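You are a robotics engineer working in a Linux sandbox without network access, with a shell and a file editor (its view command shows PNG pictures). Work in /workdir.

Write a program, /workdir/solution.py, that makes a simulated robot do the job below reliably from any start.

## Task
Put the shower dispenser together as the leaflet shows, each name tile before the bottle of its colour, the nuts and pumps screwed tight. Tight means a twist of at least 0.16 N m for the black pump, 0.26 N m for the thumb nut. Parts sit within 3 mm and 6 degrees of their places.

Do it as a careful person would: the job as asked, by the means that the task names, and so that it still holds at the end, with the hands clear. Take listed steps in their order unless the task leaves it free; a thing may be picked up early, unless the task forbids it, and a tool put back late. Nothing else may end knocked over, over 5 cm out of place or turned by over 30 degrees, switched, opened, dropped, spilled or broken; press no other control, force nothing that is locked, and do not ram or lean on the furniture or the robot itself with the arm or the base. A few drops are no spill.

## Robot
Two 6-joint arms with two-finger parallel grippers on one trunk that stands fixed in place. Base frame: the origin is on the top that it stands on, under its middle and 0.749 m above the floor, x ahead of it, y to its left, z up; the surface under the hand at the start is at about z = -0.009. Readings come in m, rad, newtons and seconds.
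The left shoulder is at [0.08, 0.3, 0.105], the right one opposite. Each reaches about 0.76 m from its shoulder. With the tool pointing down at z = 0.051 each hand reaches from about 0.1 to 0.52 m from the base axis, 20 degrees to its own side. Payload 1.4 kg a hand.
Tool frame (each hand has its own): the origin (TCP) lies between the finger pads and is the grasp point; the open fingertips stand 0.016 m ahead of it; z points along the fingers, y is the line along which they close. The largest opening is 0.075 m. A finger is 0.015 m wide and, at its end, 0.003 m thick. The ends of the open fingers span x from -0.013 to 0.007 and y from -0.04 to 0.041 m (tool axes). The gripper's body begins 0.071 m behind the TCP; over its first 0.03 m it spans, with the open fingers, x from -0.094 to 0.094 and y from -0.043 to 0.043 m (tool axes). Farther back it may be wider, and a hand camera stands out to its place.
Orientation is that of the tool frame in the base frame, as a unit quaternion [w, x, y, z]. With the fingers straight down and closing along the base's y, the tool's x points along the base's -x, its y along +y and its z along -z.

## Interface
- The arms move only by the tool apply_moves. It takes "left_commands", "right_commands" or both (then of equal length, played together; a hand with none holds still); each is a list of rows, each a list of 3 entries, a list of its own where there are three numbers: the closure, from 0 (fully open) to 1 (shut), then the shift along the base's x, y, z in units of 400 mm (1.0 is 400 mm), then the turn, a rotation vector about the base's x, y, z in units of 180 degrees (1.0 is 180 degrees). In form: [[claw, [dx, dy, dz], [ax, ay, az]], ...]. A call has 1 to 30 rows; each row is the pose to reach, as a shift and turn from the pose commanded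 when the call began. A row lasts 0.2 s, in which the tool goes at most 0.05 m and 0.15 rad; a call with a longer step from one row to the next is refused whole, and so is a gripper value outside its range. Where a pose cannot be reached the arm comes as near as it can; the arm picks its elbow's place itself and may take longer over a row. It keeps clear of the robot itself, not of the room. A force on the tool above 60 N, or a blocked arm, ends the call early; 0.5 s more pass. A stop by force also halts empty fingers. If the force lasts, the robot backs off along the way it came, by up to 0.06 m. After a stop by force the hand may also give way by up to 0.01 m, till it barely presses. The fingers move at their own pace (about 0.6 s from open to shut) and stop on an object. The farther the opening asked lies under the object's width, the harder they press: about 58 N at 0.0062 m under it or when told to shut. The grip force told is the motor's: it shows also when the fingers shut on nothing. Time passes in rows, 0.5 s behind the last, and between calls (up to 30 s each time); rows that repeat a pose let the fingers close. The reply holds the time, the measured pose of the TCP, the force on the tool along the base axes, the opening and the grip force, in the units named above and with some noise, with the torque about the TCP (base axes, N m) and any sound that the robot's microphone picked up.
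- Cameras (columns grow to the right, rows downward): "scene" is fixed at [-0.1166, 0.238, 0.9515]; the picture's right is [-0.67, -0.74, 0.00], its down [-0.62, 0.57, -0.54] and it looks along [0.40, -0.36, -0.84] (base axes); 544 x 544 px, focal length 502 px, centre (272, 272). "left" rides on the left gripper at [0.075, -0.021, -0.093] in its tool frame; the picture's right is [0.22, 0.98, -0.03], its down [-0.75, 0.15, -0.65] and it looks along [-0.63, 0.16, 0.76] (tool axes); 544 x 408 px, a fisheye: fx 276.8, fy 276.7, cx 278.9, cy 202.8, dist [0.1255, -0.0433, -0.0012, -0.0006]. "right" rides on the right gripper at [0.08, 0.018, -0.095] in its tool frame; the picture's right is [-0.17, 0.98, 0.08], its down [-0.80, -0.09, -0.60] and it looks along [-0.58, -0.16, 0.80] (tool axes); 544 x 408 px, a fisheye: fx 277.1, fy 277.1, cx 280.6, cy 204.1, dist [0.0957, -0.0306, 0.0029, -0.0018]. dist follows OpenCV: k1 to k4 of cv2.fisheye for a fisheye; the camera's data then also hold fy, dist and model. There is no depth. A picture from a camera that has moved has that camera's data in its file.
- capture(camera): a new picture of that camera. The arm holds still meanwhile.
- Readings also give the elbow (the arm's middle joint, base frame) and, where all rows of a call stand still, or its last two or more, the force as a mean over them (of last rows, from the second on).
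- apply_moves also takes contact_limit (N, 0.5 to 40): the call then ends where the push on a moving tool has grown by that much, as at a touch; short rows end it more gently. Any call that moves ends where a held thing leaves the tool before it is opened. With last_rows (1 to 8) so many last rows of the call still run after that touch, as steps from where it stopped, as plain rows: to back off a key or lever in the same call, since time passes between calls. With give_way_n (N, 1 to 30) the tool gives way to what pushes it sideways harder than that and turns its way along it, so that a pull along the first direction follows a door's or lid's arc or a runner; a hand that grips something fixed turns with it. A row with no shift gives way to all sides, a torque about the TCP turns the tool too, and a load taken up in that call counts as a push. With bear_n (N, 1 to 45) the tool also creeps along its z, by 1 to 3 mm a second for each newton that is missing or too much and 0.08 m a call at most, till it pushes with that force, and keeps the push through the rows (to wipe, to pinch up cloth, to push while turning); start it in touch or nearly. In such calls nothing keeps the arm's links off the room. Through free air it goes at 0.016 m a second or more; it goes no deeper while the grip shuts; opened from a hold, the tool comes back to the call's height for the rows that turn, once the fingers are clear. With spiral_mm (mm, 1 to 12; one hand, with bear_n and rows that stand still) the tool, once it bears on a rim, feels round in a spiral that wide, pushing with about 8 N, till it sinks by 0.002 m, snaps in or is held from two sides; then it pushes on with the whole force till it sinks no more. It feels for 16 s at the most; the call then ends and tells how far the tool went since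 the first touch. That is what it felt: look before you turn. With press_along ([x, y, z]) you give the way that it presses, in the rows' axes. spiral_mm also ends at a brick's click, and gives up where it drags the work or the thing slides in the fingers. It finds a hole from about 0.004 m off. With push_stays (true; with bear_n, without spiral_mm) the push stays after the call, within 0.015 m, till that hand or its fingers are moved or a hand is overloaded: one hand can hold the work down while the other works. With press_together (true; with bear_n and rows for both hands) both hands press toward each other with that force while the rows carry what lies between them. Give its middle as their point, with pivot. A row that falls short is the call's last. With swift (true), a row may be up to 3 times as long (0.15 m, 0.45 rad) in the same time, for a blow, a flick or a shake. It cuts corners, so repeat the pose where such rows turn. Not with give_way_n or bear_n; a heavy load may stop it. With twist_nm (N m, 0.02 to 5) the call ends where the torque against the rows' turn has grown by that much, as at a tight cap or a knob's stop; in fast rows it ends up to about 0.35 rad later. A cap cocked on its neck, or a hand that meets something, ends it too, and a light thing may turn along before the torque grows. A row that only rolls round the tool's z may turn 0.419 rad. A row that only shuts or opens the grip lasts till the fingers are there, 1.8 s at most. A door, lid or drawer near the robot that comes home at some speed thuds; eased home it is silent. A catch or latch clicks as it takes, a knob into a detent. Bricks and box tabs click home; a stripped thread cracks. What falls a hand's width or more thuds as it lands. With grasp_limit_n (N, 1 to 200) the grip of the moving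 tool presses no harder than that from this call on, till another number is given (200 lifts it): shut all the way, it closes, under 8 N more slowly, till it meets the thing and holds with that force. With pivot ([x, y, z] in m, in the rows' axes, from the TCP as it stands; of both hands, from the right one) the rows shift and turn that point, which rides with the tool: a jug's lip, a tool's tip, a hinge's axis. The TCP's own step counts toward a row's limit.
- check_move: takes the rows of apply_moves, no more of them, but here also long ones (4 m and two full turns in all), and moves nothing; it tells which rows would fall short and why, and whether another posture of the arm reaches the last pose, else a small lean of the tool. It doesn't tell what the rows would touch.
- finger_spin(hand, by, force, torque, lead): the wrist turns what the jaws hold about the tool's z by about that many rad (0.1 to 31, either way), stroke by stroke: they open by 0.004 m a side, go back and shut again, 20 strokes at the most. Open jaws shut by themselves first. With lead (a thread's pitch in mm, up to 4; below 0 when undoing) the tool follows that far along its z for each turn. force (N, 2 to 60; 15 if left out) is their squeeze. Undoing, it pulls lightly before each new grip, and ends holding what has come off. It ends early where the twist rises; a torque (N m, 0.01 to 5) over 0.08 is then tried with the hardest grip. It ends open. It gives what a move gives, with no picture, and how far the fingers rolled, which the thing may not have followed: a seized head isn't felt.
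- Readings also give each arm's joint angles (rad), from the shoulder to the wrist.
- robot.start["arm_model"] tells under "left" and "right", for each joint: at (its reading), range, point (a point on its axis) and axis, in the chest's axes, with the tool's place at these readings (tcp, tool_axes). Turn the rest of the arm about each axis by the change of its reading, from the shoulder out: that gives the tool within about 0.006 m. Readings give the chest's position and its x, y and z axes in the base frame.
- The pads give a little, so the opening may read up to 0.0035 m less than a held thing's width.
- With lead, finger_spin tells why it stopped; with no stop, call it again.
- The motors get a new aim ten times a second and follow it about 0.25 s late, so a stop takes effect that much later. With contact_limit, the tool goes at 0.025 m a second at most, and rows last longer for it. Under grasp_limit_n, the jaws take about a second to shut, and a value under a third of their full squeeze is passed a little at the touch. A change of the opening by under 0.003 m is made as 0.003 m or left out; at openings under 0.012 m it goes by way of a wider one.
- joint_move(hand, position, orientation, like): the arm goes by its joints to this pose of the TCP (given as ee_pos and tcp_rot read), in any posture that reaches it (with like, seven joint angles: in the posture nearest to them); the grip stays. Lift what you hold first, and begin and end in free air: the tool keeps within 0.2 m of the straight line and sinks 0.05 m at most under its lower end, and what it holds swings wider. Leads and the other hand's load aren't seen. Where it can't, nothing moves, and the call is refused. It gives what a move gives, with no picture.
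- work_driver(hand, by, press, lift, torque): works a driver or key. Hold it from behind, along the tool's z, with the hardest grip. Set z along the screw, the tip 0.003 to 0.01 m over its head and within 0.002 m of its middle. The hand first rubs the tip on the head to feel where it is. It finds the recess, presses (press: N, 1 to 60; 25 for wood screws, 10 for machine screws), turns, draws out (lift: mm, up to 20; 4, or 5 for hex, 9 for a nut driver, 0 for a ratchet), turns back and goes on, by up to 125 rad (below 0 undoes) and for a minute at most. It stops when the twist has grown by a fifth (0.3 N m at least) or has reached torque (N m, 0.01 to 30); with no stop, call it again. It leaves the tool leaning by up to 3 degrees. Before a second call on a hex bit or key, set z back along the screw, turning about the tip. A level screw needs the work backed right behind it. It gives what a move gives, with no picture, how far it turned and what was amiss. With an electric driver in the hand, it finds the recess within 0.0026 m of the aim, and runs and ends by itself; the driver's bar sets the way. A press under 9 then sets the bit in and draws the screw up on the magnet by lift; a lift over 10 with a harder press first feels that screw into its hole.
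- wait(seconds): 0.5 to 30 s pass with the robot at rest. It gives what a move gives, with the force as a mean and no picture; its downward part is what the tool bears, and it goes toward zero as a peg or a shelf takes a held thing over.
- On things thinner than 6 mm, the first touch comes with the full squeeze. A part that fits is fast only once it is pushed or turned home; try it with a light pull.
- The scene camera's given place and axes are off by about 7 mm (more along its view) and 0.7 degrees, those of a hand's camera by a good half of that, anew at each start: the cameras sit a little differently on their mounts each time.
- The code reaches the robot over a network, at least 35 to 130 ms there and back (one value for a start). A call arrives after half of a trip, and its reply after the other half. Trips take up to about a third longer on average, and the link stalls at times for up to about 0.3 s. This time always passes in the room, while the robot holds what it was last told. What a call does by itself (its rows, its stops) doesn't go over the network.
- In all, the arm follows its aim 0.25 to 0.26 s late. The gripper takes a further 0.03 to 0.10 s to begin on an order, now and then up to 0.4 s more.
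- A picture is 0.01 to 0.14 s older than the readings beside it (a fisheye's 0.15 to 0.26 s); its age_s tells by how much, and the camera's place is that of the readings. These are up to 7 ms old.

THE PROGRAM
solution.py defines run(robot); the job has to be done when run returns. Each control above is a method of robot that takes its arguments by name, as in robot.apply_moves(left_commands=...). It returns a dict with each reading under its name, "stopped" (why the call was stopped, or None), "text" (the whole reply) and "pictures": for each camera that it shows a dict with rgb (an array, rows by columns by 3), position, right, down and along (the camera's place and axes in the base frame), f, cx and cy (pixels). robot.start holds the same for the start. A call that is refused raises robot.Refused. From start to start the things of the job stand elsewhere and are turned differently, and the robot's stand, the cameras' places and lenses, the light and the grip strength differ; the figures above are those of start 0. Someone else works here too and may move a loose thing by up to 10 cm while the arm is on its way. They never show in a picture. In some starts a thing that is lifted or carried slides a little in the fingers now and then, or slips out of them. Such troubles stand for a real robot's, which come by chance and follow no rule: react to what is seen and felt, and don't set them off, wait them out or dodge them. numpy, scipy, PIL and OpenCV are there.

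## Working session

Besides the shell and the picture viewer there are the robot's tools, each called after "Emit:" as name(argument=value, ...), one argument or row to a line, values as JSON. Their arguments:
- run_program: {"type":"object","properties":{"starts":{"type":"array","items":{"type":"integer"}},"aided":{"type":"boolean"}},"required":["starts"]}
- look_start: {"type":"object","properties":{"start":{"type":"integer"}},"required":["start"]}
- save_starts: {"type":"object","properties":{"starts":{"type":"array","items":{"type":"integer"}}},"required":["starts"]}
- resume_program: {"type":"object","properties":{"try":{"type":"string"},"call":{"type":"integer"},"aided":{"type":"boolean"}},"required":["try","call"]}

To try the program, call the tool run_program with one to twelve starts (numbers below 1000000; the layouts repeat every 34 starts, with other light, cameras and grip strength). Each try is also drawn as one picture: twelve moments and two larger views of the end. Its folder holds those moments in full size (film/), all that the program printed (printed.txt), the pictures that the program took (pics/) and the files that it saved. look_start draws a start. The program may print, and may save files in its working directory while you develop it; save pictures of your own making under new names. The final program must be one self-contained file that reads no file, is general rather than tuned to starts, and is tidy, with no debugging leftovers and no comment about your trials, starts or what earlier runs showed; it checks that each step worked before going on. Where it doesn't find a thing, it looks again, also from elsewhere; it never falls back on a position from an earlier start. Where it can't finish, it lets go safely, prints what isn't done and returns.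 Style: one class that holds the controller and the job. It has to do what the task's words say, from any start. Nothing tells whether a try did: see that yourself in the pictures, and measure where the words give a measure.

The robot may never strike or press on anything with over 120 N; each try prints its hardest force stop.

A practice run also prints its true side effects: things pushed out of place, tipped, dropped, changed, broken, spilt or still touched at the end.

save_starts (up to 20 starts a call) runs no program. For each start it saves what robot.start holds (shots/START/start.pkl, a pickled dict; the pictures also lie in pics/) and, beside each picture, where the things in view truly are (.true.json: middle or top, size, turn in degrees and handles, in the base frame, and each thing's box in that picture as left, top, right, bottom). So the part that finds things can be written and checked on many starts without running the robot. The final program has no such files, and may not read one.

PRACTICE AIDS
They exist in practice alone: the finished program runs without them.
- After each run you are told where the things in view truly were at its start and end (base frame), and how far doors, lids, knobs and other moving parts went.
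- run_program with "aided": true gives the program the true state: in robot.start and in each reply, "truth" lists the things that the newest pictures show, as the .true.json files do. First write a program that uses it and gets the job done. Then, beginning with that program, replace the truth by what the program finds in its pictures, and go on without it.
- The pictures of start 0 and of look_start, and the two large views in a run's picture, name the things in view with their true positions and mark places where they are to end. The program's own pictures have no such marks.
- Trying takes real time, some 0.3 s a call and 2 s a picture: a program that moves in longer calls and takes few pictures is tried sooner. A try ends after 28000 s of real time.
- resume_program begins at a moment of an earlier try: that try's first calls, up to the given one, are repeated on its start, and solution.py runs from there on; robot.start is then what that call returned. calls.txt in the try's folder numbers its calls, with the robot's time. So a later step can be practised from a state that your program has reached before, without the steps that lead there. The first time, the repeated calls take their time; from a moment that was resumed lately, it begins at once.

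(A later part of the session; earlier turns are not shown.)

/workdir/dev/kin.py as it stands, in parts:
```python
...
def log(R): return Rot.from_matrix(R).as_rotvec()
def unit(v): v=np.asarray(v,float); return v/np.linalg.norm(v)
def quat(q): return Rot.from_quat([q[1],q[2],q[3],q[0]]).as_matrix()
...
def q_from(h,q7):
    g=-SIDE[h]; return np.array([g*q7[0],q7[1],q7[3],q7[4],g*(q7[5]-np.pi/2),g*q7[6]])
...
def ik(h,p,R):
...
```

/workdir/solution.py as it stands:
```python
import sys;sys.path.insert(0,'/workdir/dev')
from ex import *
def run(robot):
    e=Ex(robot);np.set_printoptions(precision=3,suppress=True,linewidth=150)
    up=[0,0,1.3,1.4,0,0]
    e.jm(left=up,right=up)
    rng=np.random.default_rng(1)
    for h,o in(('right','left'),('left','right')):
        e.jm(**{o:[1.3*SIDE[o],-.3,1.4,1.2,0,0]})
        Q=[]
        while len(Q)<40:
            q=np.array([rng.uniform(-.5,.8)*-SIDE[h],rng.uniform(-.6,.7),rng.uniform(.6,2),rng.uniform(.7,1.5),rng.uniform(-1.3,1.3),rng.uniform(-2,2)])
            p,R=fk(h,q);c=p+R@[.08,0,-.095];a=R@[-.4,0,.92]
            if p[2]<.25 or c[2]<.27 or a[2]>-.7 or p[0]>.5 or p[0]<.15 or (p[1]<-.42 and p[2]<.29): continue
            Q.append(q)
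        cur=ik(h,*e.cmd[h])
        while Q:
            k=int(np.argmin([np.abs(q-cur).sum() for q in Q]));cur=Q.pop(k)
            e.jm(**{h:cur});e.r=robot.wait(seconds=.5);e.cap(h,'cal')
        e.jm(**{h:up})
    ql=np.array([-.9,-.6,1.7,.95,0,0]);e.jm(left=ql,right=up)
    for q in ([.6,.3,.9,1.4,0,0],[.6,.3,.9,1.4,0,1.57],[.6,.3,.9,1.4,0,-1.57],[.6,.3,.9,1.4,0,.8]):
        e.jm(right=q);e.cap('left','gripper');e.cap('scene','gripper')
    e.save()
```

View /workdir/v/a.jpg

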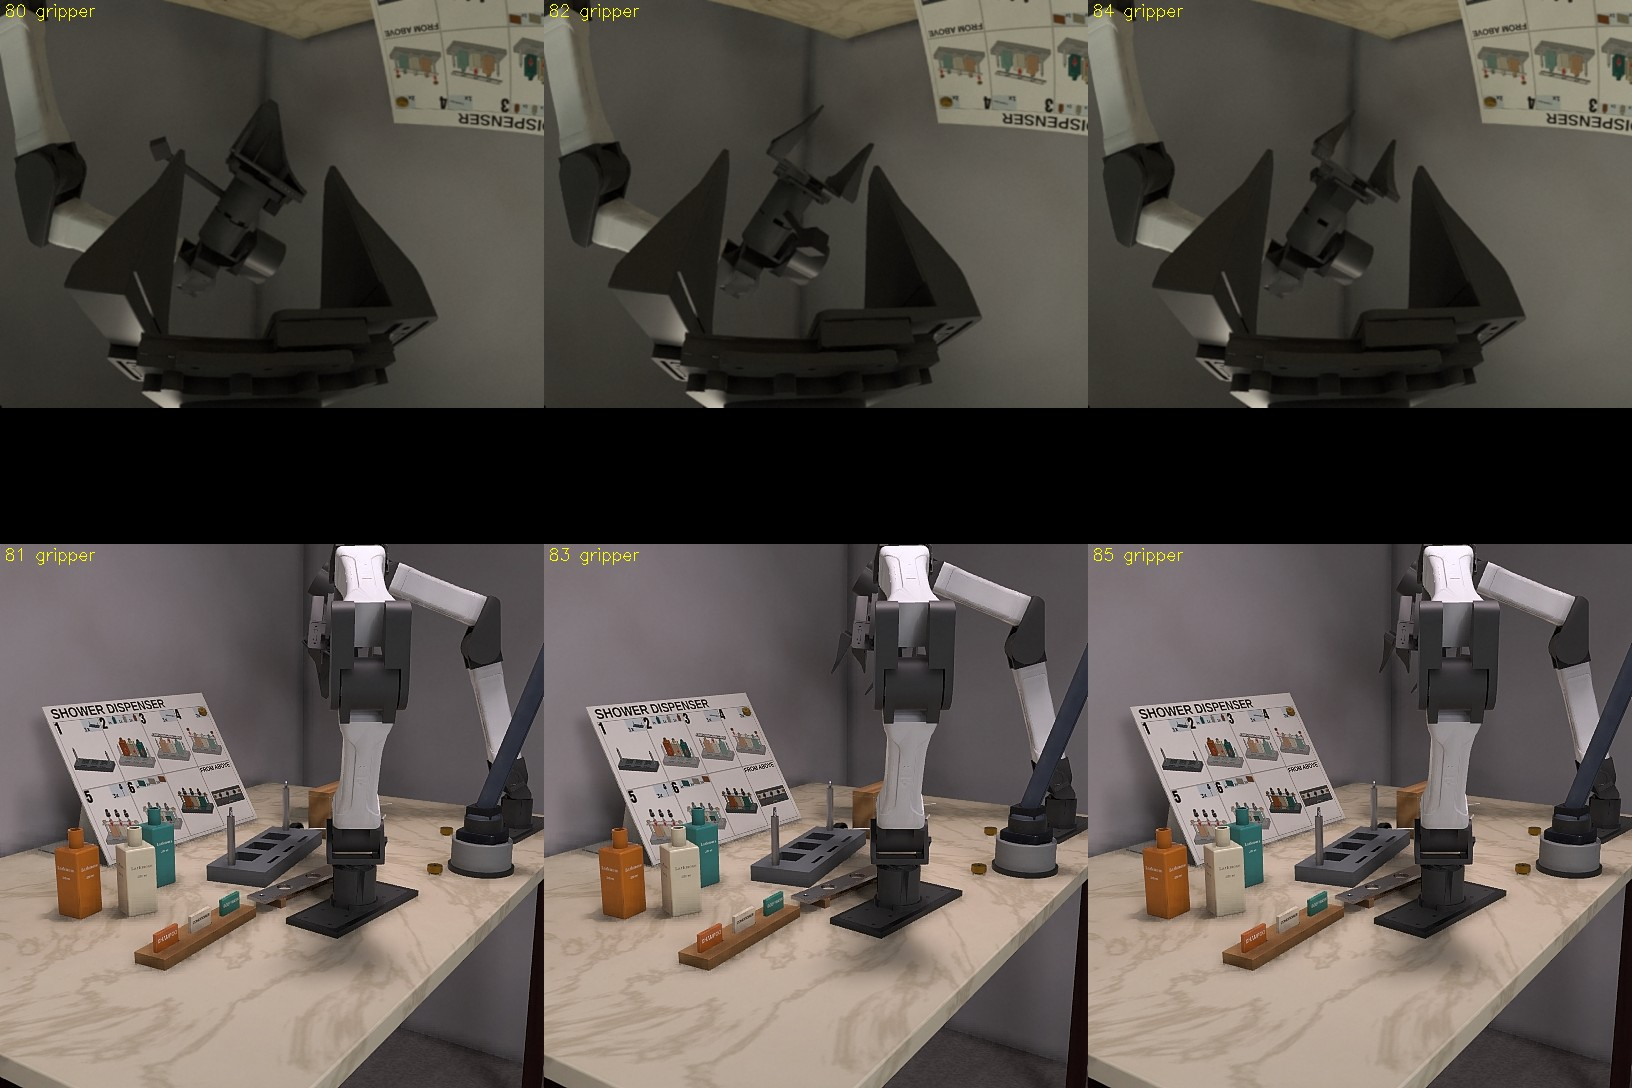

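```bash
cd /workdir && cat > dev/cam.py <<'E'
from kin import *
import cv2,pickle
class Cam:
    def __init__(s,pic):
        s.rgb=pic['rgb'];s.p=np.array(pic['position'],float)
        M=np.c_[pic['right'],pic['down'],pic['along']];U,_,V=np.linalg.svd(M);s.R=U@V
        s.f=np.array([pic['f'],pic.get('fy',pic['f'])]);s.c=np.array([pic['cx'],pic['cy']]);s.k=pic.get('dist')
    def pl(s,X):
        if s.k is None: return X[...,:2]/X[...,2:]*s.f+s.c
        r=np.hypot(X[...,0],X[...,1])+1e-12;t=np.arctan2(r,X[...,2]);t2=np.minimum(t*t,2);k=s.k
        return X[...,:2]*(t*(1+t2*(k[0]+t2*(k[1]+t2*(k[2]+t2*k[3]))))/r)[...,None]*s.f+s.c
    def proj(s,P): return s.pl((np.asarray(P)-s.p)@s.R)
    def rl(s,uv):
        d=(np.asarray(uv,float)-s.c)/s.f;r=np.hypot(d[...,0],d[...,1])+1e-12
        if s.k is None:t=np.arctan(r)
        else:
            t=r.copy();k=s.k
            for _ in range(8): t2=t*t;t=r/(1+t2*(k[0]+t2*(k[1]+t2*(k[2]+t2*k[3]))))
        return np.concatenate([d*(np.sin(t)/r)[...,None],np.cos(t)[...,None]],-1)
    def ray(s,uv): return s.rl(uv)@s.R.T
    def hit(s,uv,z): d=s.ray(uv);return s.p+d*((z-s.p[2])/d[...,2:])
E
cat > dev/ba1.py <<'E'
from cam import *
import sys,time
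run=sys.argv[1]
L=[l for l in pickle.load(open(run+'/log.pkl','rb')) if l['tag']=='cal']
res=.0015
xs=np.arange(.75,-.1,-res);ys=np.arange(.8,-.8,-res)
G=np.stack(list(np.meshgrid(xs,ys,indexing='ij'))+[np.full((len(xs),len(ys)),-.005)],-1)
sift=cv2.SIFT_create(1500,contrastThreshold=.02)
V=[]
for n,l in enumerate(L):
    c=Cam(l['pic']);h=l['cam'];p=np.array(l['r'][h+'_ee_pos']);R=quat(l['r'][h+'_tcp_rot'])
    m=np.full(c.rgb.shape[:2],255,np.uint8)
    for sg in(1,-1):
        P=np.array([[x,sg*y,z] for z,X,Y in((.018,(-.014,.009),(.035,.044)),(-.06,(-.09,.006),(.033,.072))) for x in X for y in Y])
        cv2.fillConvexPoly(m,cv2.convexHull(c.proj(P@R.T+p).astype(np.int32)),0)
    m[310:]=0;m[:3]=0;m[:,:3]=0;m[:,-3:]=0
    uv=c.proj(G).astype(np.float32)
    g=np.log(cv2.cvtColor(c.rgb,cv2.COLOR_RGB2GRAY).astype(np.float32)+8)
    o=cv2.remap(g,uv,None,cv2.INTER_LINEAR,borderMode=cv2.BORDER_REPLICATE);mm=cv2.remap(m,uv,None,cv2.INTER_NEAREST)
    mm[np.linalg.norm(G-c.p,axis=-1)>2*c.p[2]]=0
    o=np.clip(128+700*(o-cv2.GaussianBlur(o,(0,0),8)),0,255).astype(np.uint8)
    if n in(0,5): cv2.imwrite(f'/workdir/v/o{n}.png',o*(mm>0))
    k=sift.detect(o,cv2.erode(mm,np.ones((9,9))))
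    k=list({a.pt:a for a in k}.values())
    for a in k:a.angle=0
    k,d=sift.compute(o,k);pt=np.array([a.pt for a in k])
    P=np.c_[.75-pt[:,1]*res,.8-pt[:,0]*res,np.full(len(pt),-.005)]
    ray=(P-c.p)@c.R;ray/=np.linalg.norm(ray,axis=1)[:,None]
    V.append(dict(h=h,q=q_from(h,l['r'][h+'_joint angles']),qc=ik(h,*l['cmd'][h]),p=p,R=R,cp=c.p,cR=c.R,P=P,ray=ray,d=d))
M=[]
bf=cv2.BFMatcher()
for i in range(len(V)):
    for j in range(i):
        a,b=V[i],V[j]
        D=2*512**2-2*a['d']@b['d'].T
        k=D.argmin(1);I=np.where((D.argmin(0)[k]==np.arange(len(k)))&(np.linalg.norm(a['P']-b['P'][k],axis=1)<.08)&(D.min(1)<250**2))[0]
        if len(I)<25: continue
        H,inl=cv2.findHomography(a['P'][I,:2]*1000,b['P'][k[I],:2]*1000,cv2.RANSAC,1.5)
        I=I[inl[:,0]>0]
        if len(I)>=25: M.append((i,j,a['ray'][I],b['ray'][k[I]]))
print(len(M),np.median([len(m[2]) for m in M]))
for v in V: del v['d']
pickle.dump((V,M),open(run+'/m.pkl','wb'))
E
cd dev; time (python3 ba1.py ../runs/005_start16 & python3 ba1.py ../runs/005_start33; wait; python3 ba1.py ../runs/005_start3)
```

```text
434 40.0
432 50.0
289 41.0
real	1m25.918s
user	2m28.458s
sys	0m4.733s
```

View /workdir/v/o5.png

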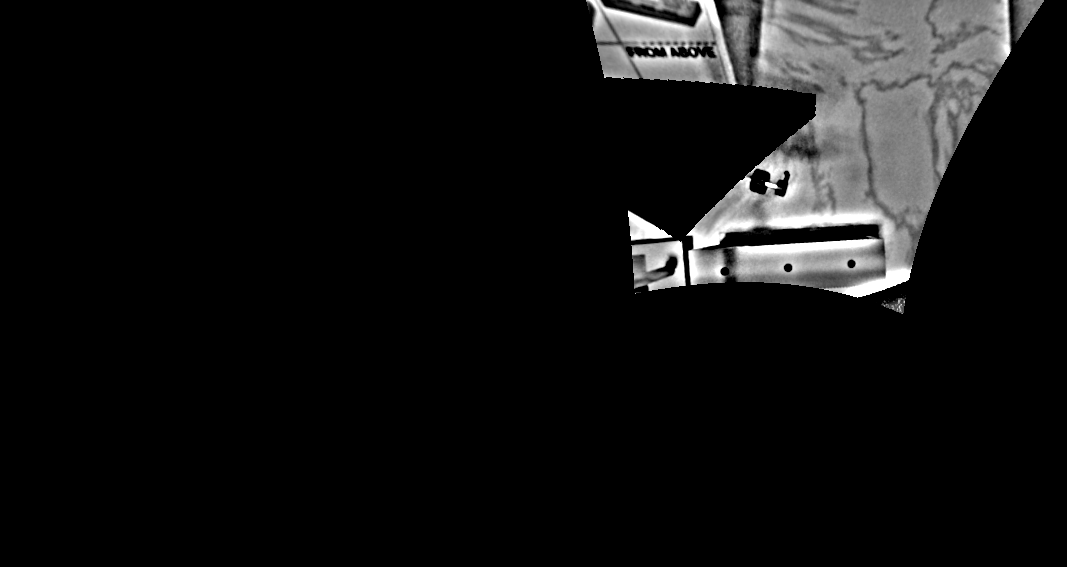

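```bash
cd /workdir/dev && cat > ba2.py <<'E'
from cam import *
import sys
np.set_printoptions(precision=2,suppress=True,linewidth=170)
def frames(h,q):
    e=np.array([np.cos(q[0]),np.sin(q[0]),0]);z=np.array([0,0,1.]);n=np.cross(z,e)
    d=lambda a:e*np.sin(a)+z*np.cos(a);a3=q[1]+q[2]+q[3]
    B=np.array([.06,.3*SIDE[h],.105]);S=B+.02*e;E=S+L1*d(q[1]);F=E+L2*d(q[1]+q[2]-BEND);W=F+L3*d(a3)
    R4=Rz(q[0])@Ry(a3);R=R4@Rx(q[4])@Rz(q[5])
    return np.array([B,S,E,F,W,W]),np.array([z,n,n,n,R4[:,0],R[:,2]]),W+R@WT,R
def grav(h,q):
    P,A,p,R=frames(h,q)
    ms=[(1.47,(P[1]+P[2])/2,1),(.98,(P[2]+P[3])/2,2),(.47,P[3]+.8*(P[4]-P[3]),3),(.4,P[4]+.036*R[:,2],4),(.7,P[4]+R@[.005,0,.07],5)]
    return np.array([sum(A[j]@np.cross(c-P[j],[0,0,-9.81*m]) for m,c,k in ms if k>=j) for j in range(6)])
def solve(V,M,feat,sig,zt,verbose=True):
    n=len(V);Ph=[feat(v) for v in V];nt=Ph[0].shape[1];N=6*n+2*(nt+6)+1
    x=np.zeros(N);x[-1]=zt
    pri=np.r_[np.tile(np.radians(sig),n),np.tile(np.r_[np.full(nt,.05),[.003]*3,[.006]*3],2),.0005]
    x0=x.copy()
    for it in range(14):
        C=[]
        for i,v in enumerate(V):
            o=6*n+(nt+6)*(v['h']=='left');m=x[o+nt:o+nt+6]
            dq=x[6*i:6*i+6]+Ph[i]@x[o:o+nt];v['dq']=dq
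            P,A,p,R=frames(v['h'],v['q']+dq)
            cp=p+R@(v['R'].T@(v['cp']-v['p'])+m[:3]);cR=R@rv(m[3:])@v['R'].T@v['cR']
            J=np.r_[np.cross(A,cp-P).T,A.T];Jm=np.kron(np.eye(2),R)
            C.append((cp,cR,np.c_[J,J@Ph[i],Jm],np.r_[6*i:6*i+6,o:o+nt+6]));v['tp'],v['tR'],v['tcp'],v['tcR']=p,R,cp,cR
        H=np.diag(1/pri**2);g=(x-x0)/pri**2;rs=[]
        s=max(.0007,.03*.5**it)
        for i,j,ra,rb in M:
            X=[];Js=[];Jz=0
            for k,r,sg in((i,ra,1),(j,rb,-1)):
                cp,cR,J,ix=C[k];d=r@cR.T;t=(x[-1]-cp[2])/d[:,2:];D=d*t;X.append((cp+D)[:,:2])
                Pm=np.zeros((len(d),2,3));Pm[:,0,0]=Pm[:,1,1]=1;Pm[:,:,2]=-d[:,:2]/d[:,2:]
                Js.append(sg*np.concatenate([Pm,np.cross(D[:,None],Pm)],2)@J);Jz=Jz-sg*Pm[:,:,2:]
            r=X[0]-X[1];e=np.linalg.norm(r,axis=1);rs.append(e);w=1/np.sqrt(s*s+e*e)
            J=(np.concatenate(Js+[Jz],2)*w[:,None,None]).reshape(2*len(r),-1);ix=np.r_[C[i][3],C[j][3],N-1]
            np.add.at(H,np.ix_(ix,ix),J.T@J);np.add.at(g,ix,J.T@(r*w[:,None]).ravel())
        x-=np.linalg.solve(H,g)
    cnt=np.zeros(n)
    for i,j,a,b in M:cnt[i]+=len(a);cnt[j]+=len(a)
    print('med res mm',1000*np.median(np.concatenate(rs)),'z',x[-1])
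    E=np.degrees(x[:6*n].reshape(-1,6))
    for h in('right','left'):
        o=6*n+(nt+6)*(h=='left');I=[i for i,v in enumerate(V) if v['h']==h and cnt[i]>150]
        print(h,len(I),'theta',np.degrees(x[o:o+nt]),'mount',1000*x[o+nt:o+nt+3],np.degrees(x[o+nt+3:o+nt+6]),'\n   eps sd',E[I].std(0))
        print('   tcp err',np.mean([1000*(V[i]['tp']-V[i]['p']) for i in I],0),np.mean([np.degrees(np.linalg.norm(log(V[i]['tR']@V[i]['R'].T))) for i in I]))
    return cnt
if __name__=='__main__':
  for run,zt in(('16',-.008),('33',-.007),('3',-.006)):
    V,M=pickle.load(open(f'../runs/005_start{run}/m.pkl','rb'))
    cnt=solve(V,M,lambda v:np.c_[np.eye(6),np.diag(grav(v['h'],v['q']))[:,1:5]],[.5]*6,zt)
    pickle.dump((V,cnt),open(f'../runs/005_start{run}/ba.pkl','wb'))
    if run=='33':
        im=np.full((4*200,6*250,3),255,np.uint8)
        for i,v in enumerate(V):
            if cnt[i]<150: continue
            t=grav(v['h'],v['q'])
            for j in range(6):
                for r,f in enumerate([t[j]/[1,10,10,3,1.5,.1][j],np.degrees(v['qc']-v['q'])[j]/2,v['q'][j]/2.2]):
                    cv2.circle(im,(int(250*j+125+120*f),int(266*r+133-np.degrees(v['dq'][j])*30)),2,(255,0,0) if v['h']=='left' else (0,0,255),-1)
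                    cv2.rectangle(im,(250*j,266*r),(250*j+250,266*r+266),(0,0,0),1)
        cv2.imwrite('../v/a.png',im)
E
time python3 ba2.py
```

```text
med res mm 2.2069294793557996 z -0.0035639502289890653
right 31 theta [ 2.45  0.34  4.83 -0.65  0.08  2.25  0.01 -0.31 -0.43  5.2 ] mount [-6.29  4.22  8.23] [ 0.17  0.   -0.11] 
   eps sd [1.05 1.17 1.43 0.77 0.95 0.84]
   tcp err [ -2.54  12.69 -22.68] 4.306694860149691
left 36 theta [-0.09 -1.82  4.74 -3.42  1.51  1.71 -0.18  0.67  2.26  5.64] mount [-14.34  -4.34  12.05] [0.66 1.72 0.19] 
   eps sd [0.9  1.27 1.43 1.08 0.91 1.14]
   tcp err [ -9.9   -2.67 -31.82] 5.1949453434967285
med res mm 1.3803863535327487 z -0.0029031703658835804
right 32 theta [ 0.95 -0.97 12.52 -3.94 -0.53  3.8   0.02 -0.92  1.06  1.72] mount [-3.21  6.36  3.23] [ 0.37  0.21 -0.15] 
   eps sd [1.   1.32 1.19 0.81 1.12 0.7 ]
   tcp err [ -2.01   6.32 -34.89] 5.647093818661168
left 36 theta [-0.62 -0.44 12.94 -4.71  0.52 -4.24 -0.21 -0.74  1.46  4.15] mount [-14.37  -8.9   10.51] [-1.16  0.63  0.24] 
   eps sd [1.06 1.21 1.3  0.78 1.13 1.26]
   tcp err [ -1.82  -5.6  -40.38] 5.670365773036448
med res mm 1.506486399984246 z -0.0049396654260111215
right 35 theta [ 8.61 -5.2  24.58 -8.87  1.16  1.19  0.06 -1.33  2.55  4.12] mount [-12.25  -0.97   4.77] [-0.19  0.74  0.01] 
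   eps sd [1.01 0.99 1.19 1.17 1.1  0.63]
   tcp err [-33.25  36.33 -65.9 ] 9.47780570933797
left 25 theta [  1.5   -2.56   5.45   8.43   3.58 -12.05  -0.31   0.72  -3.55  13.86] mount [-15.16   4.5   13.09] [ 2.19  2.11 -0.23] 
   eps sd [1.49 1.94 2.59 3.47 1.78 1.42]
   tcp err [-37.07   6.13 -47.68] 17.09545424579822
real	0m3.755s
user	0m7.255s
sys	0m0.056s
```

View /workdir/v/a.png

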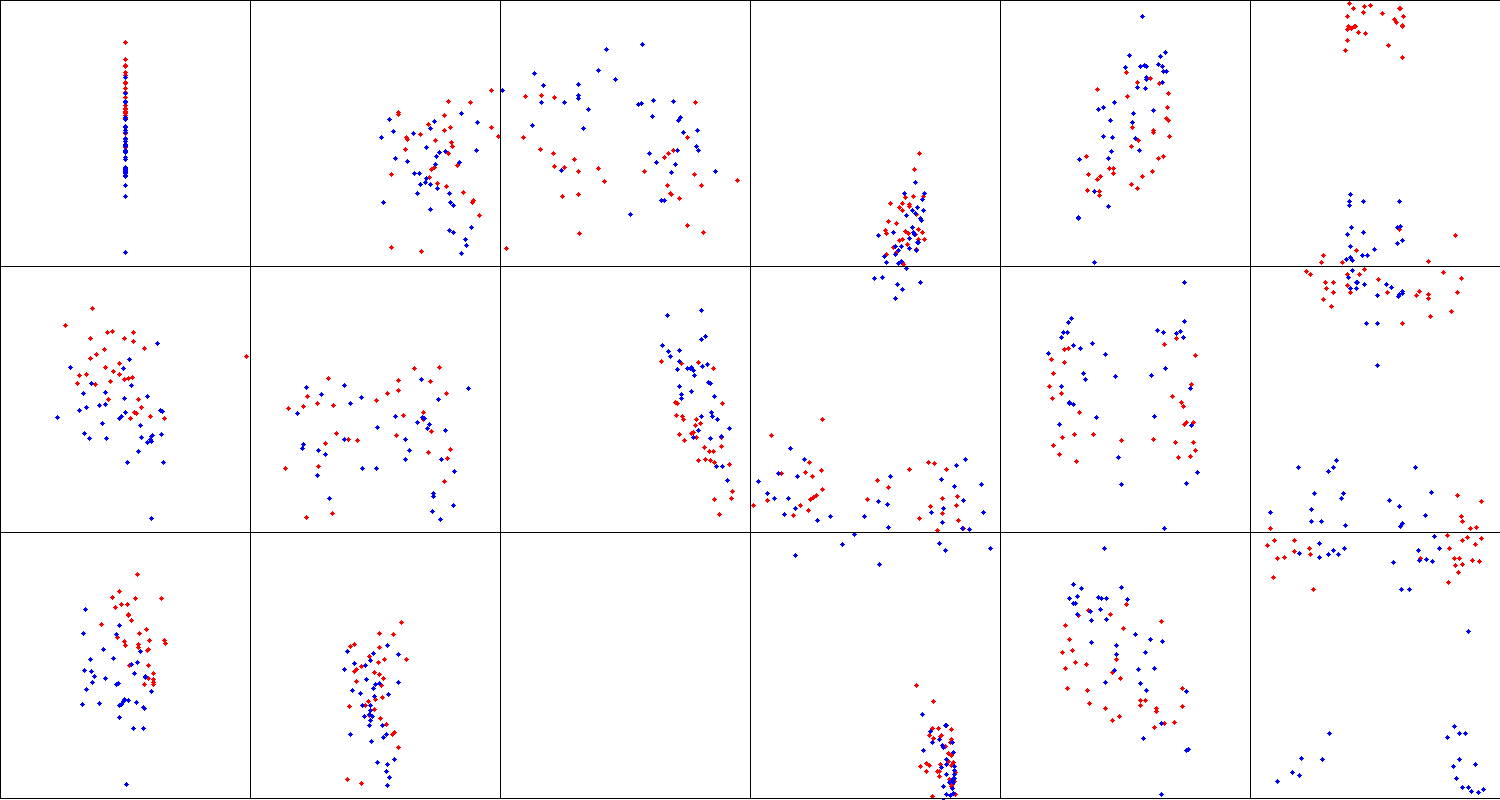

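```bash
cd /workdir/dev && python3 - <<'E'
s=open('ba2.py').read()
a=s.index("        s=max(.0007");b=s.index("            np.add.at(H")
s=s[:a]+'''        s=max(.002,.06*.7**it)
        for i,j,ra,rb in M:
            ca,Ra,Ja,_=C[i];cb,Rb,Jb,_=C[j]
            d=ra@Ra.T;D=d*(x[-1]-ca[2])/d[:,2:];Y=ca+D-cb;ln=np.linalg.norm(Y,axis=1)[:,None];b=rb@Rb.T
            e1=np.cross(b,ca-cb);e1/=np.linalg.norm(e1,axis=1)[:,None];E=np.stack([e1,np.cross(b,e1)],1)
            r=np.einsum('nij,nj->ni',E,Y/ln)
            G=(E-r[:,:,None]*(Y/ln)[:,None])/ln[:,None]
            Jz=np.einsum('nij,nj->ni',G,d/d[:,2:]);Gp=G.copy();Gp[:,:,2]-=Jz
            J=np.concatenate([np.concatenate([Gp,np.cross(D[:,None],Gp)],2)@Ja,np.concatenate([-G,-np.cross(b[:,None],E)],2)@Jb,Jz[:,:,None]],2)
            w=np.c_[1/(1+(r[:,0]/s)**2/2),1/(1+(r**2).sum(1)/s**2/2)]/s*.5;rs.append(np.abs(r))
            J=(J*w[:,:,None]).reshape(2*len(r),-1);ix=np.r_[C[i][3],C[j][3],N-1]
'''+s[b:].replace("(r*w[:,None])","(r*w)")
s=s.replace("range(14)","range(20)").replace("np.median(np.concatenate(rs))","np.median(np.concatenate(rs),0)")
open('ba2.py','w').write(s)
E
time python3 ba2.py
```

```text
med res mm [0.81 3.93] z -0.007322036444448327
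right 31 theta [-0.22 -1.11  2.09 -1.38  0.1   1.49  0.23 -0.11  0.39  2.43] mount [ 0.19  0.92 -2.7 ] [ 0.49  0.11 -0.  ] 
   eps sd [0.32 0.46 0.28 0.42 0.38 0.27]
   tcp err [ 3.98 -1.23 -9.87] 2.2629079981094873
left 36 theta [ 1.28 -0.97  3.2  -1.71  0.59  4.66  0.22 -0.17  1.27  1.51] mount [4.19 0.54 5.  ] [-0.05  0.18  0.04] 
   eps sd [0.32 0.47 0.29 0.53 0.44 0.26]
   tcp err [  1.69   4.47 -13.54] 4.37207946190882
med res mm [0.69 2.42] z -0.006569595919824458
right 32 theta [-1.67 -1.81  3.12 -1.17  0.07  3.08  0.24  0.11  0.35  1.48] mount [0.93 2.4  0.26] [ 0.17 -0.15 -0.02] 
   eps sd [0.27 0.55 0.31 0.49 0.47 0.32]
   tcp err [  0.93  -9.7  -18.41] 5.2022013187937794
left 36 theta [ 0.23 -0.68  4.07 -2.52  0.39 -2.33  0.18 -0.27  1.57  2.08] mount [-6.04  1.88  3.75] [-0.18  0.08 -0.06] 
   eps sd [0.4  0.62 0.31 0.48 0.48 0.34]
   tcp err [  1.82  -0.41 -16.22] 3.0258679642771136
med res mm [0.88 3.93] z -0.00591668612381892
right 35 theta [ 0.02 -1.82  4.87 -1.94  2.01  0.58  0.23 -0.15  1.35  2.43] mount [-0.01 -1.43  2.73] [0.03 0.7  0.05] 
   eps sd [0.49 0.46 0.22 0.54 0.56 0.36]
   tcp err [ -2.18  -4.12 -21.51] 3.6088922240572825
left 25 theta [-0.45 -1.85 -4.19  0.23 -1.57 -3.1   0.44  1.1   0.66  0.57] mount [ 7.29  1.39 -6.  ] [ 0.74  0.31 -0.12] 
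   eps sd [1.06 0.41 0.82 1.08 0.81 0.75]
   tcp err [ -3.22   2.07 -12.21] 4.437599569101433
real	0m6.647s
user	0m12.934s
sys	0m0.084s
```

View /workdir/v/a.png

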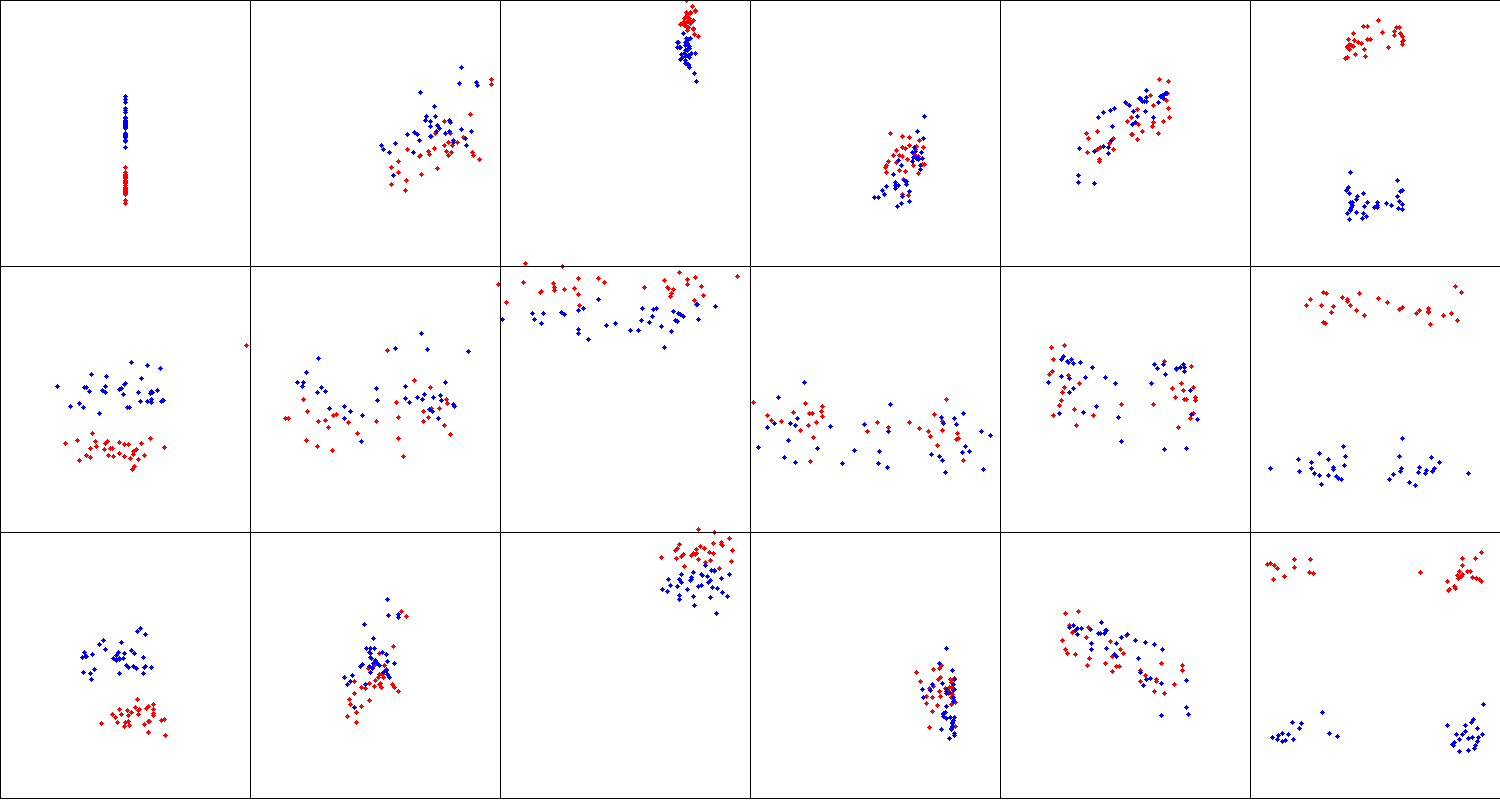

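```bash
cd /workdir/dev && cat > ba3.py <<'E'
from ba2 import *
import time
cv2.setNumThreads(1)
res=.002
xs=np.arange(.8,-.1,-res);ys=np.arange(.9,-.9,-res)
def ortho(c,m,z):
    G=np.stack(list(np.meshgrid(xs[::2]-res/2,ys[::2]-res/2,indexing='ij'))+[np.full((len(xs)//2,len(ys)//2),z)],-1)
    uv=cv2.resize(c.proj(G).astype(np.float32),None,fx=2,fy=2);far=cv2.resize(np.linalg.norm(G-c.p,axis=-1).astype(np.float32),None,fx=2,fy=2)
    g=np.log(cv2.cvtColor(c.rgb,cv2.COLOR_RGB2GRAY).astype(np.float32)+8)
    o=cv2.remap(cv2.GaussianBlur(g,(0,0),.6),uv,None,cv2.INTER_LINEAR,borderMode=cv2.BORDER_REPLICATE);mm=cv2.remap(m,uv,None,cv2.INTER_NEAREST)
    o=cv2.GaussianBlur(o,(0,0),.7)-cv2.GaussianBlur(o,(0,0),3)
    mm[(far>2.2*c.p[2])|(np.abs(o)>.11)]=0
    return o,cv2.erode(mm,np.ones((27,27))),far
run=sys.argv[1];zt=float(sys.argv[2])
L=[l for l in pickle.load(open(run+'/log.pkl','rb')) if l['tag']=='cal']
V,_=pickle.load(open(run+'/m.pkl','rb'))
cs=[];ms=[]
for l,v in zip(L,V):
    c=Cam(l['pic']);p,R=v['p'],v['R']
    m=np.full(c.rgb.shape[:2],255,np.uint8)
    for sg in(1,-1):
        P=np.array([[x,sg*y,z] for z,X,Y in((.018,(-.014,.009),(.035,.044)),(-.06,(-.09,.006),(.033,.072))) for x in X for y in Y])
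        cv2.fillConvexPoly(m,cv2.convexHull(c.proj(P@R.T+p).astype(np.int32)),0)
    m[310:]=0;cs.append(c);ms.append(m)
for S,th in((30,.7),(6,.7),(3,.7)):
    O=[ortho(c,m,zt) for c,m in zip(cs,ms)]
    if S==3: cv2.imwrite('../v/o5.png',np.vstack([np.clip(128+900*O[k][0],0,255)*np.where(O[k][1]>0,1,.5) for k in (5,50)]))
    MM={}
    for r in range(44,len(xs)-44,12):
        for c_ in range(44,len(ys)-44,12):
            I=sorted([i for i in range(len(O)) if O[i][1][r,c_]],key=lambda i:O[i][2][r,c_])
            for a in I[:2]:
              T=O[a][0][r-12:r+13,c_-12:c_+13]
              if T.std()<.006: continue
              for b in I:
                if b==a: continue
                n=cv2.matchTemplate(O[b][0][r-12-S:r+13+S,c_-12-S:c_+13+S],T,cv2.TM_CCOEFF_NORMED);_,mx,_,(u,w)=cv2.minMaxLoc(n)
                if mx<th or min(u,w)<1 or max(u,w)>2*S-1: continue
                k=n[w-1:w+2,u-1:u+2];xy=(k[2,2]+k[0,0]-k[0,2]-k[2,0])/4
                Hs=-np.array([[k[2,1]+k[0,1]-2*mx,xy],[xy,k[1,2]+k[1,0]-2*mx]])
                if np.linalg.eigvalsh(Hs)[0]<.05: continue
                d=np.linalg.solve(Hs,[(k[2,1]-k[0,1])/2,(k[1,2]-k[1,0])/2])+[w-S,u-S]
                P=np.array([xs[r],ys[c_],zt]);Q=P-np.r_[d*res,0]
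                MM.setdefault((a,b),[]).append((unit((P-cs[a].p)@cs[a].R),unit((Q-cs[b].p)@cs[b].R)))
    M=[(a,b,np.array(l)[:,0],np.array(l)[:,1]) for (a,b),l in MM.items() if len(l)>=3]
    print(len(M),sum(len(m[2]) for m in M))
    cnt=solve(V,M,lambda v:np.c_[np.eye(6),np.diag(grav(v['h'],v['q']))[:,1:5]],[.5]*6,zt)
    for c,v in zip(cs,V): c.p,c.R=v['tcp'],v['tcR']
pickle.dump((V,M,cnt),open(run+'/m3.pkl','wb'))
E
export OPENBLAS_NUM_THREADS=1; time (python3 ba3.py ../runs/005_start16 -.008 >a.txt & python3 ba3.py ../runs/005_start33 -.007; wait; tail -9 a.txt; python3 ba3.py ../runs/005_start3 -.006 | tail -9)
```

```text
763 10717
med res mm [0.38 0.42] z -0.006664069454302648
right 23 theta [-0.06 -0.73  1.2  -0.17 -0.19  2.75  0.03  0.02  0.25  0.81] mount [ 2.07  0.69 -0.7 ] [ 0.01 -0.18  0.03] 
   eps sd [0.13 0.09 0.12 0.14 0.38 0.18]
   tcp err [-2.74 -0.42 -5.43] 2.854831198023747
left 25 theta [ 0.41 -0.63  1.55  0.12  1.05 -2.09  0.03 -0.14  0.38  0.43] mount [-10.57   2.48   2.32] [-0.31 -0.13 -0.06] 
   eps sd [0.15 0.06 0.12 0.11 0.18 0.14]
   tcp err [-3.4   0.18 -3.87] 2.616225802590387
835 12363
med res mm [0.27 0.27] z -0.006553208182623783
right 32 theta [-0.05 -0.59  1.1  -0.13 -0.2   2.72  0.03 -0.    0.28  0.87] mount [ 2.1  0.7 -0.4] [ 0.04 -0.18  0.03] 
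   eps sd [0.14 0.09 0.12 0.15 0.35 0.19]
   tcp err [-1.72 -0.45 -4.94] 2.938916360608784
left 27 theta [ 0.46 -0.65  1.78  0.08  1.06 -2.13  0.02 -0.17  0.35  0.48] mount [-10.76   2.26   2.38] [-0.32 -0.11 -0.05] 
   eps sd [0.16 0.07 0.14 0.13 0.21 0.14]
   tcp err [-3.25  0.53 -3.66] 2.7244590317527275
833 12246
med res mm [0.26 0.26] z -0.00655406319427942
right 32 theta [-0.05 -0.6   1.03 -0.11 -0.2   2.71  0.03  0.01  0.26  0.86] mount [ 2.11  0.7  -0.38] [ 0.04 -0.18  0.03] 
   eps sd [0.14 0.1  0.14 0.15 0.34 0.19]
   tcp err [-1.76 -0.58 -4.7 ] 2.960365597994943
left 27 theta [ 0.46 -0.65  1.76  0.08  1.06 -2.14  0.02 -0.17  0.35  0.49] mount [-10.76   2.22   2.36] [-0.32 -0.11 -0.05] 
   eps sd [0.16 0.07 0.14 0.13 0.21 0.14]
   tcp err [-3.27  0.53 -3.64] 2.729018511519799
   tcp err [-0.1   1.29 -1.71] 4.205553631206714
939 13647
med res mm [0.29 0.26] z -0.008208188361408788
right 26 theta [ 0.38  0.09 -0.95 -0.08  0.05  1.9   0.03 -0.01  0.44  0.67] mount [ 2.09  0.71 -4.06] [0.27 0.21 0.02] 
   eps sd [0.16 0.11 0.09 0.11 0.13 0.11]
   tcp err [0.88 2.02 3.64] 1.576332648783016
left 33 theta [ 0.4   0.33 -0.1   1.04  0.46  4.29  0.02 -0.07  0.06  0.19] mount [ 4.58  0.5  -6.11] [-0.14 -0.39  0.03] 
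   eps sd [0.15 0.12 0.14 0.14 0.35 0.17]
   tcp err [-0.09  1.26 -1.68] 4.209605251874886
   tcp err [-1.4  -1.1  -0.14] 2.741926939472953
738 10319
med res mm [0.31 0.3 ] z -0.006005508545109598
right 25 theta [ 0.49 -0.51  0.21  0.58  2.23  0.41  0.05 -0.01  0.36  0.78] mount [ 1.78 -3.11  1.27] [0.01 0.03 0.1 ] 
   eps sd [0.16 0.09 0.07 0.11 0.2  0.14]
   tcp err [-2.5  -1.28 -2.81] 2.236528131760461
left 21 theta [-0.33 -0.25 -0.03  0.18 -0.35 -2.89  0.01  0.02  0.1   0.15] mount [ 7.84 -1.76 -7.24] [-0.23 -0.07 -0.03] 
   eps sd [0.11 0.1  0.14 0.13 0.25 0.14]
   tcp err [-1.31 -0.87 -0.16] 2.760109049664249[ WARN:0@19.125] global loadsave.cpp:1063 imwrite_ Unsupported depth image for selected encoder is fallbacked to CV_8U.
[ WARN:0@20.773] global loadsave.cpp:1063 imwrite_ Unsupported depth image for selected encoder is fallbacked to CV_8U.
[ WARN:0@17.247] global loadsave.cpp:1063 imwrite_ Unsupported depth image for selected encoder is fallbacked to CV_8U.

real	0m55.371s
user	1m20.572s
sys	0m2.141s
```

```bash
cd /workdir/dev
cat > ba4.py <<'E'
from ba2 import *
ims=[]
for run,zt in(('16',-.008),('33',-.007),('3',-.006)):
    V,M,cnt=pickle.load(open(f'../runs/005_start{run}/m3.pkl','rb'))
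    for i,v in enumerate(V): v['mv']=np.tanh((v['q']-V[i-1]['q'])/.02);v['t']=grav(v['h'],v['q'])
    cnt=solve(V,M,lambda v:np.c_[np.eye(6),.05*np.diag(v['t']-[0,0,4,0,0,0])[:,1:5],.2*np.diag(np.tanh(v['t']/[1,.2,1,.05,.05,.005]))[:,[1,3,4,5]]],[.2]*6,zt)
    for h in SIDE:
        im=np.full((160,8*200,3),255,np.uint8);I=[v for i,v in enumerate(V) if cnt[i]>100 and v['h']==h];mu=np.mean([v['dq'] for v in I],0)
        for v in I:
            F=[(0,v['mv'][0]*.8+.02*np.random.randn()),(0,v['q'][0]),(1,v['t'][1]/10),(2,v['q'][2]-1.3),(3,v['t'][3]/2),(4,v['t'][4]/.8),(5,v['t'][5]/.05),(5,v['mv'][5]*.8+.02*np.random.randn())]
            for k,(j,f) in enumerate(F):
                cv2.circle(im,(int(200*k+100+95*f),int(80-np.degrees(v['dq']-mu)[j]*80)),2,(255,0,0) if v['mv'][j]>0 else (0,0,255),-1);cv2.rectangle(im,(200*k,0),(200*k+200,160),(0,0,0),1)
        ims.append(im)
cv2.imwrite('../v/a.png',np.vstack(ims))
E
python3 ba4.py
```

```text
med res mm [0.31 0.3 ] z -0.00823584328567494
right 26 theta [ 0.42  0.26 -1.31  0.16  0.03  1.83  0.59  1.12  4.42  2.49  0.05  0.1   1.54 -0.06] mount [ 2.95  0.76 -4.93] [0.31 0.32 0.02] 
   eps sd [0.14 0.08 0.05 0.08 0.1  0.09]
   tcp err [1.43 2.36 3.73] 1.5045898703969753
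left 33 theta [ 0.68  0.31 -0.56  1.44  0.55  4.42  0.36  0.2   2.25 -0.43  0.08 -1.61  0.29 -0.39] mount [ 4.87  0.64 -6.63] [-0.21 -0.38  0.03] 
   eps sd [0.13 0.09 0.09 0.1  0.23 0.13]
   tcp err [-0.35  2.62 -1.26] 4.149450421920183
med res mm [0.3  0.31] z -0.0061759852134794894
right 32 theta [-0.04 -0.97  1.24  0.14 -0.08  2.76  1.16  0.45  2.76  2.3  -0.19  0.07  1.35  0.15] mount [ 2.93  0.72 -1.46] [-0.07 -0.13  0.03] 
   eps sd [0.14 0.07 0.1  0.09 0.23 0.14]
   tcp err [-3.15 -1.05 -4.67] 3.0320355788977227
left 27 theta [ 0.34 -0.69  0.7   0.48  1.03 -2.12  0.64 -1.26  4.19 -0.21 -0.13  0.16  0.74 -0.16] mount [-10.86   2.24   2.47] [-0.33 -0.15 -0.05] 
   eps sd [0.13 0.05 0.09 0.11 0.14 0.11]
   tcp err [-4.11  0.07 -2.56] 2.6229495352320567
med res mm [0.33 0.33] z -0.005884164888291508
right 25 theta [ 0.57 -0.38 -0.08  0.81  2.24  0.32  1.03  0.44  3.28  2.37 -0.08  0.15  1.26 -0.26] mount [ 2.34 -3.22  0.59] [0.01 0.06 0.1 ] 
   eps sd [0.14 0.07 0.04 0.07 0.15 0.1 ]
   tcp err [-2.35 -0.88 -2.53] 2.2442690896678497
left 21 theta [-0.18 -0.4   0.09  0.54 -0.34 -2.85  0.5  -0.28  2.37  0.84 -0.06 -1.21  0.26 -0.4 ] mount [ 8.3  -1.69 -7.91] [-0.24 -0.04 -0.03] 
   eps sd [0.1  0.07 0.08 0.08 0.16 0.1 ]
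   tcp err [-1.92  0.02  0.1 ] 2.829246556064338
```

View /workdir/v/a.png

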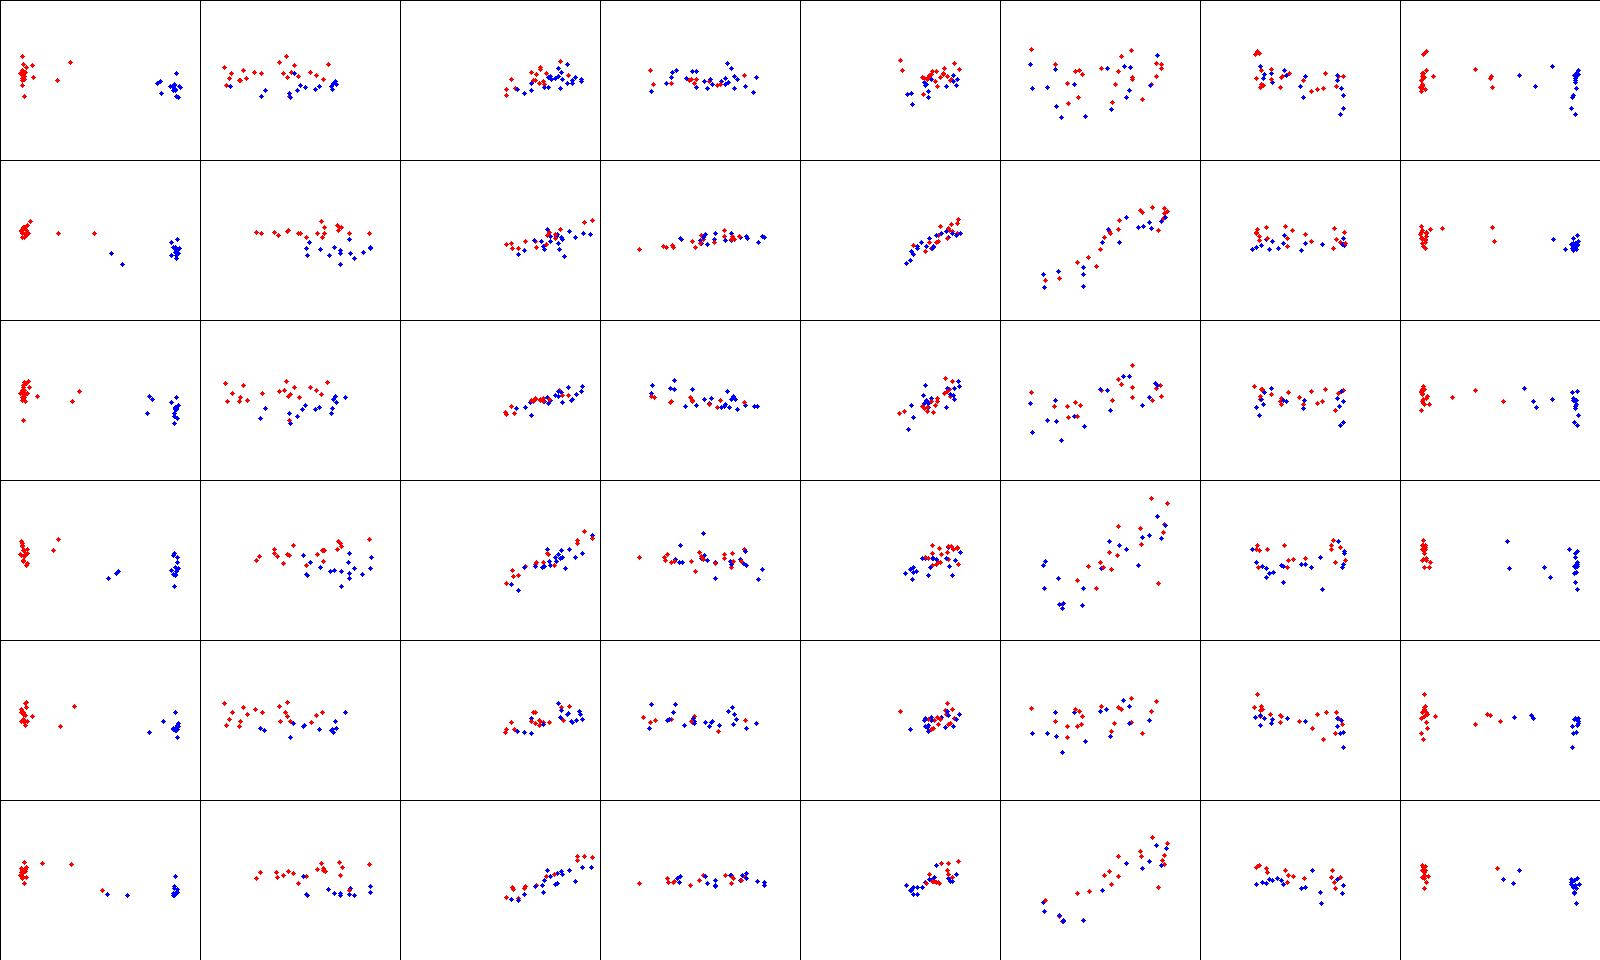

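```bash
cd /workdir/dev
python3 - <<'E'
from cam import *
np.set_printoptions(precision=3,suppress=True,linewidth=170)
for run in('16','33','3'):
  L=[l for l in pickle.load(open(f'../runs/005_start{run}/log.pkl','rb')) if l['tag']=='cal']
  for h in SIDE:
    A=[];B=[];C=[];Q=[]
    for l in L:
        if l['cam']!=h: continue
        c=Cam(l['pic']);p=np.array(l['r'][h+'_ee_pos']);R=quat(l['r'][h+'_tcp_rot']);q=q_from(h,l['r'][h+'_joint angles'])
        A.append(np.r_[1000*R.T@(c.p-p),np.degrees(log(R.T@c.R))]);B.append(np.degrees(ik(h,p,R)-q));C.append(np.degrees(ik(h,*l['cmd'][h])-q));Q.append(q)
    print(h,np.mean(A,0)[:3],np.std(A,0),np.std(B,0))
    C=np.array(C)[1:];D=np.diff(Q,axis=0)
    up=np.array([np.median(C[D[:,j]>.08,j]) for j in range(6)]);dn=np.array([np.median(C[D[:,j]<-.08,j]) for j in range(6)])
    print('   band',(up-dn)/2,'bias',(up+dn)/2,'sd',np.array([np.std(C[D[:,j]>.08,j]) for j in range(6)]))
E
```

```text
left [ 77.489 -14.28  -92.698] [0.177 0.159 0.138 0.056 0.071 0.054] [0.048 0.073 0.115 0.114 0.065 0.075]
   band [0.349 0.841 0.833 1.423 1.105 0.89 ] bias [-0.018 -0.004 -0.154 -0.016  0.085  0.097] sd [0.412 0.345 0.408 0.436 0.142 0.234]
right [ 82.599  17.154 -94.893] [0.156 0.191 0.15  0.049 0.082 0.047] [0.05  0.086 0.122 0.134 0.068 0.103]
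   band [0.236 0.896 1.132 1.266 0.953 0.57 ] bias [-0.045  0.016 -0.278  0.011  0.017  0.116] sd [0.217 0.265 0.346 0.176 0.131 0.31 ]
left [ 82.147 -16.894 -91.258] [0.145 0.187 0.163 0.068 0.075 0.056] [0.052 0.082 0.11  0.108 0.061 0.089]
   band [0.388 0.642 0.752 1.318 0.911 0.864] bias [ 0.055  0.132 -0.144 -0.047 -0.018  0.031] sd [0.218 0.338 0.491 0.287 0.213 0.291]
right [ 83.67   22.248 -94.803] [0.17  0.191 0.184 0.059 0.069 0.057] [0.057 0.07  0.104 0.106 0.061 0.09 ]
   band [0.243 0.754 1.056 1.034 1.021 0.918] bias [-0.095  0.042 -0.126 -0.017 -0.042  0.227] sd [0.275 0.403 0.238 0.462 0.214 0.311]
left [ 78.642 -19.234 -94.848] [0.187 0.178 0.194 0.078 0.066 0.057] [0.046 0.089 0.105 0.11  0.056 0.095]
   band [0.491 0.658 0.786 1.039 1.044 0.841] bias [ 0.039  0.002 -0.275  0.146  0.031 -0.05 ] sd [0.231 0.16  0.488 0.374 0.227 0.362]
right [ 80.454  13.613 -95.933] [0.179 0.17  0.16  0.074 0.065 0.051] [0.04  0.061 0.079 0.098 0.072 0.097]
   band [0.342 0.8   1.025 1.148 1.011 0.887] bias [-0.047 -0.015 -0.152 -0.029 -0.002  0.085] sd [0.265 0.389 0.427 0.309 0.149 0.497]
```

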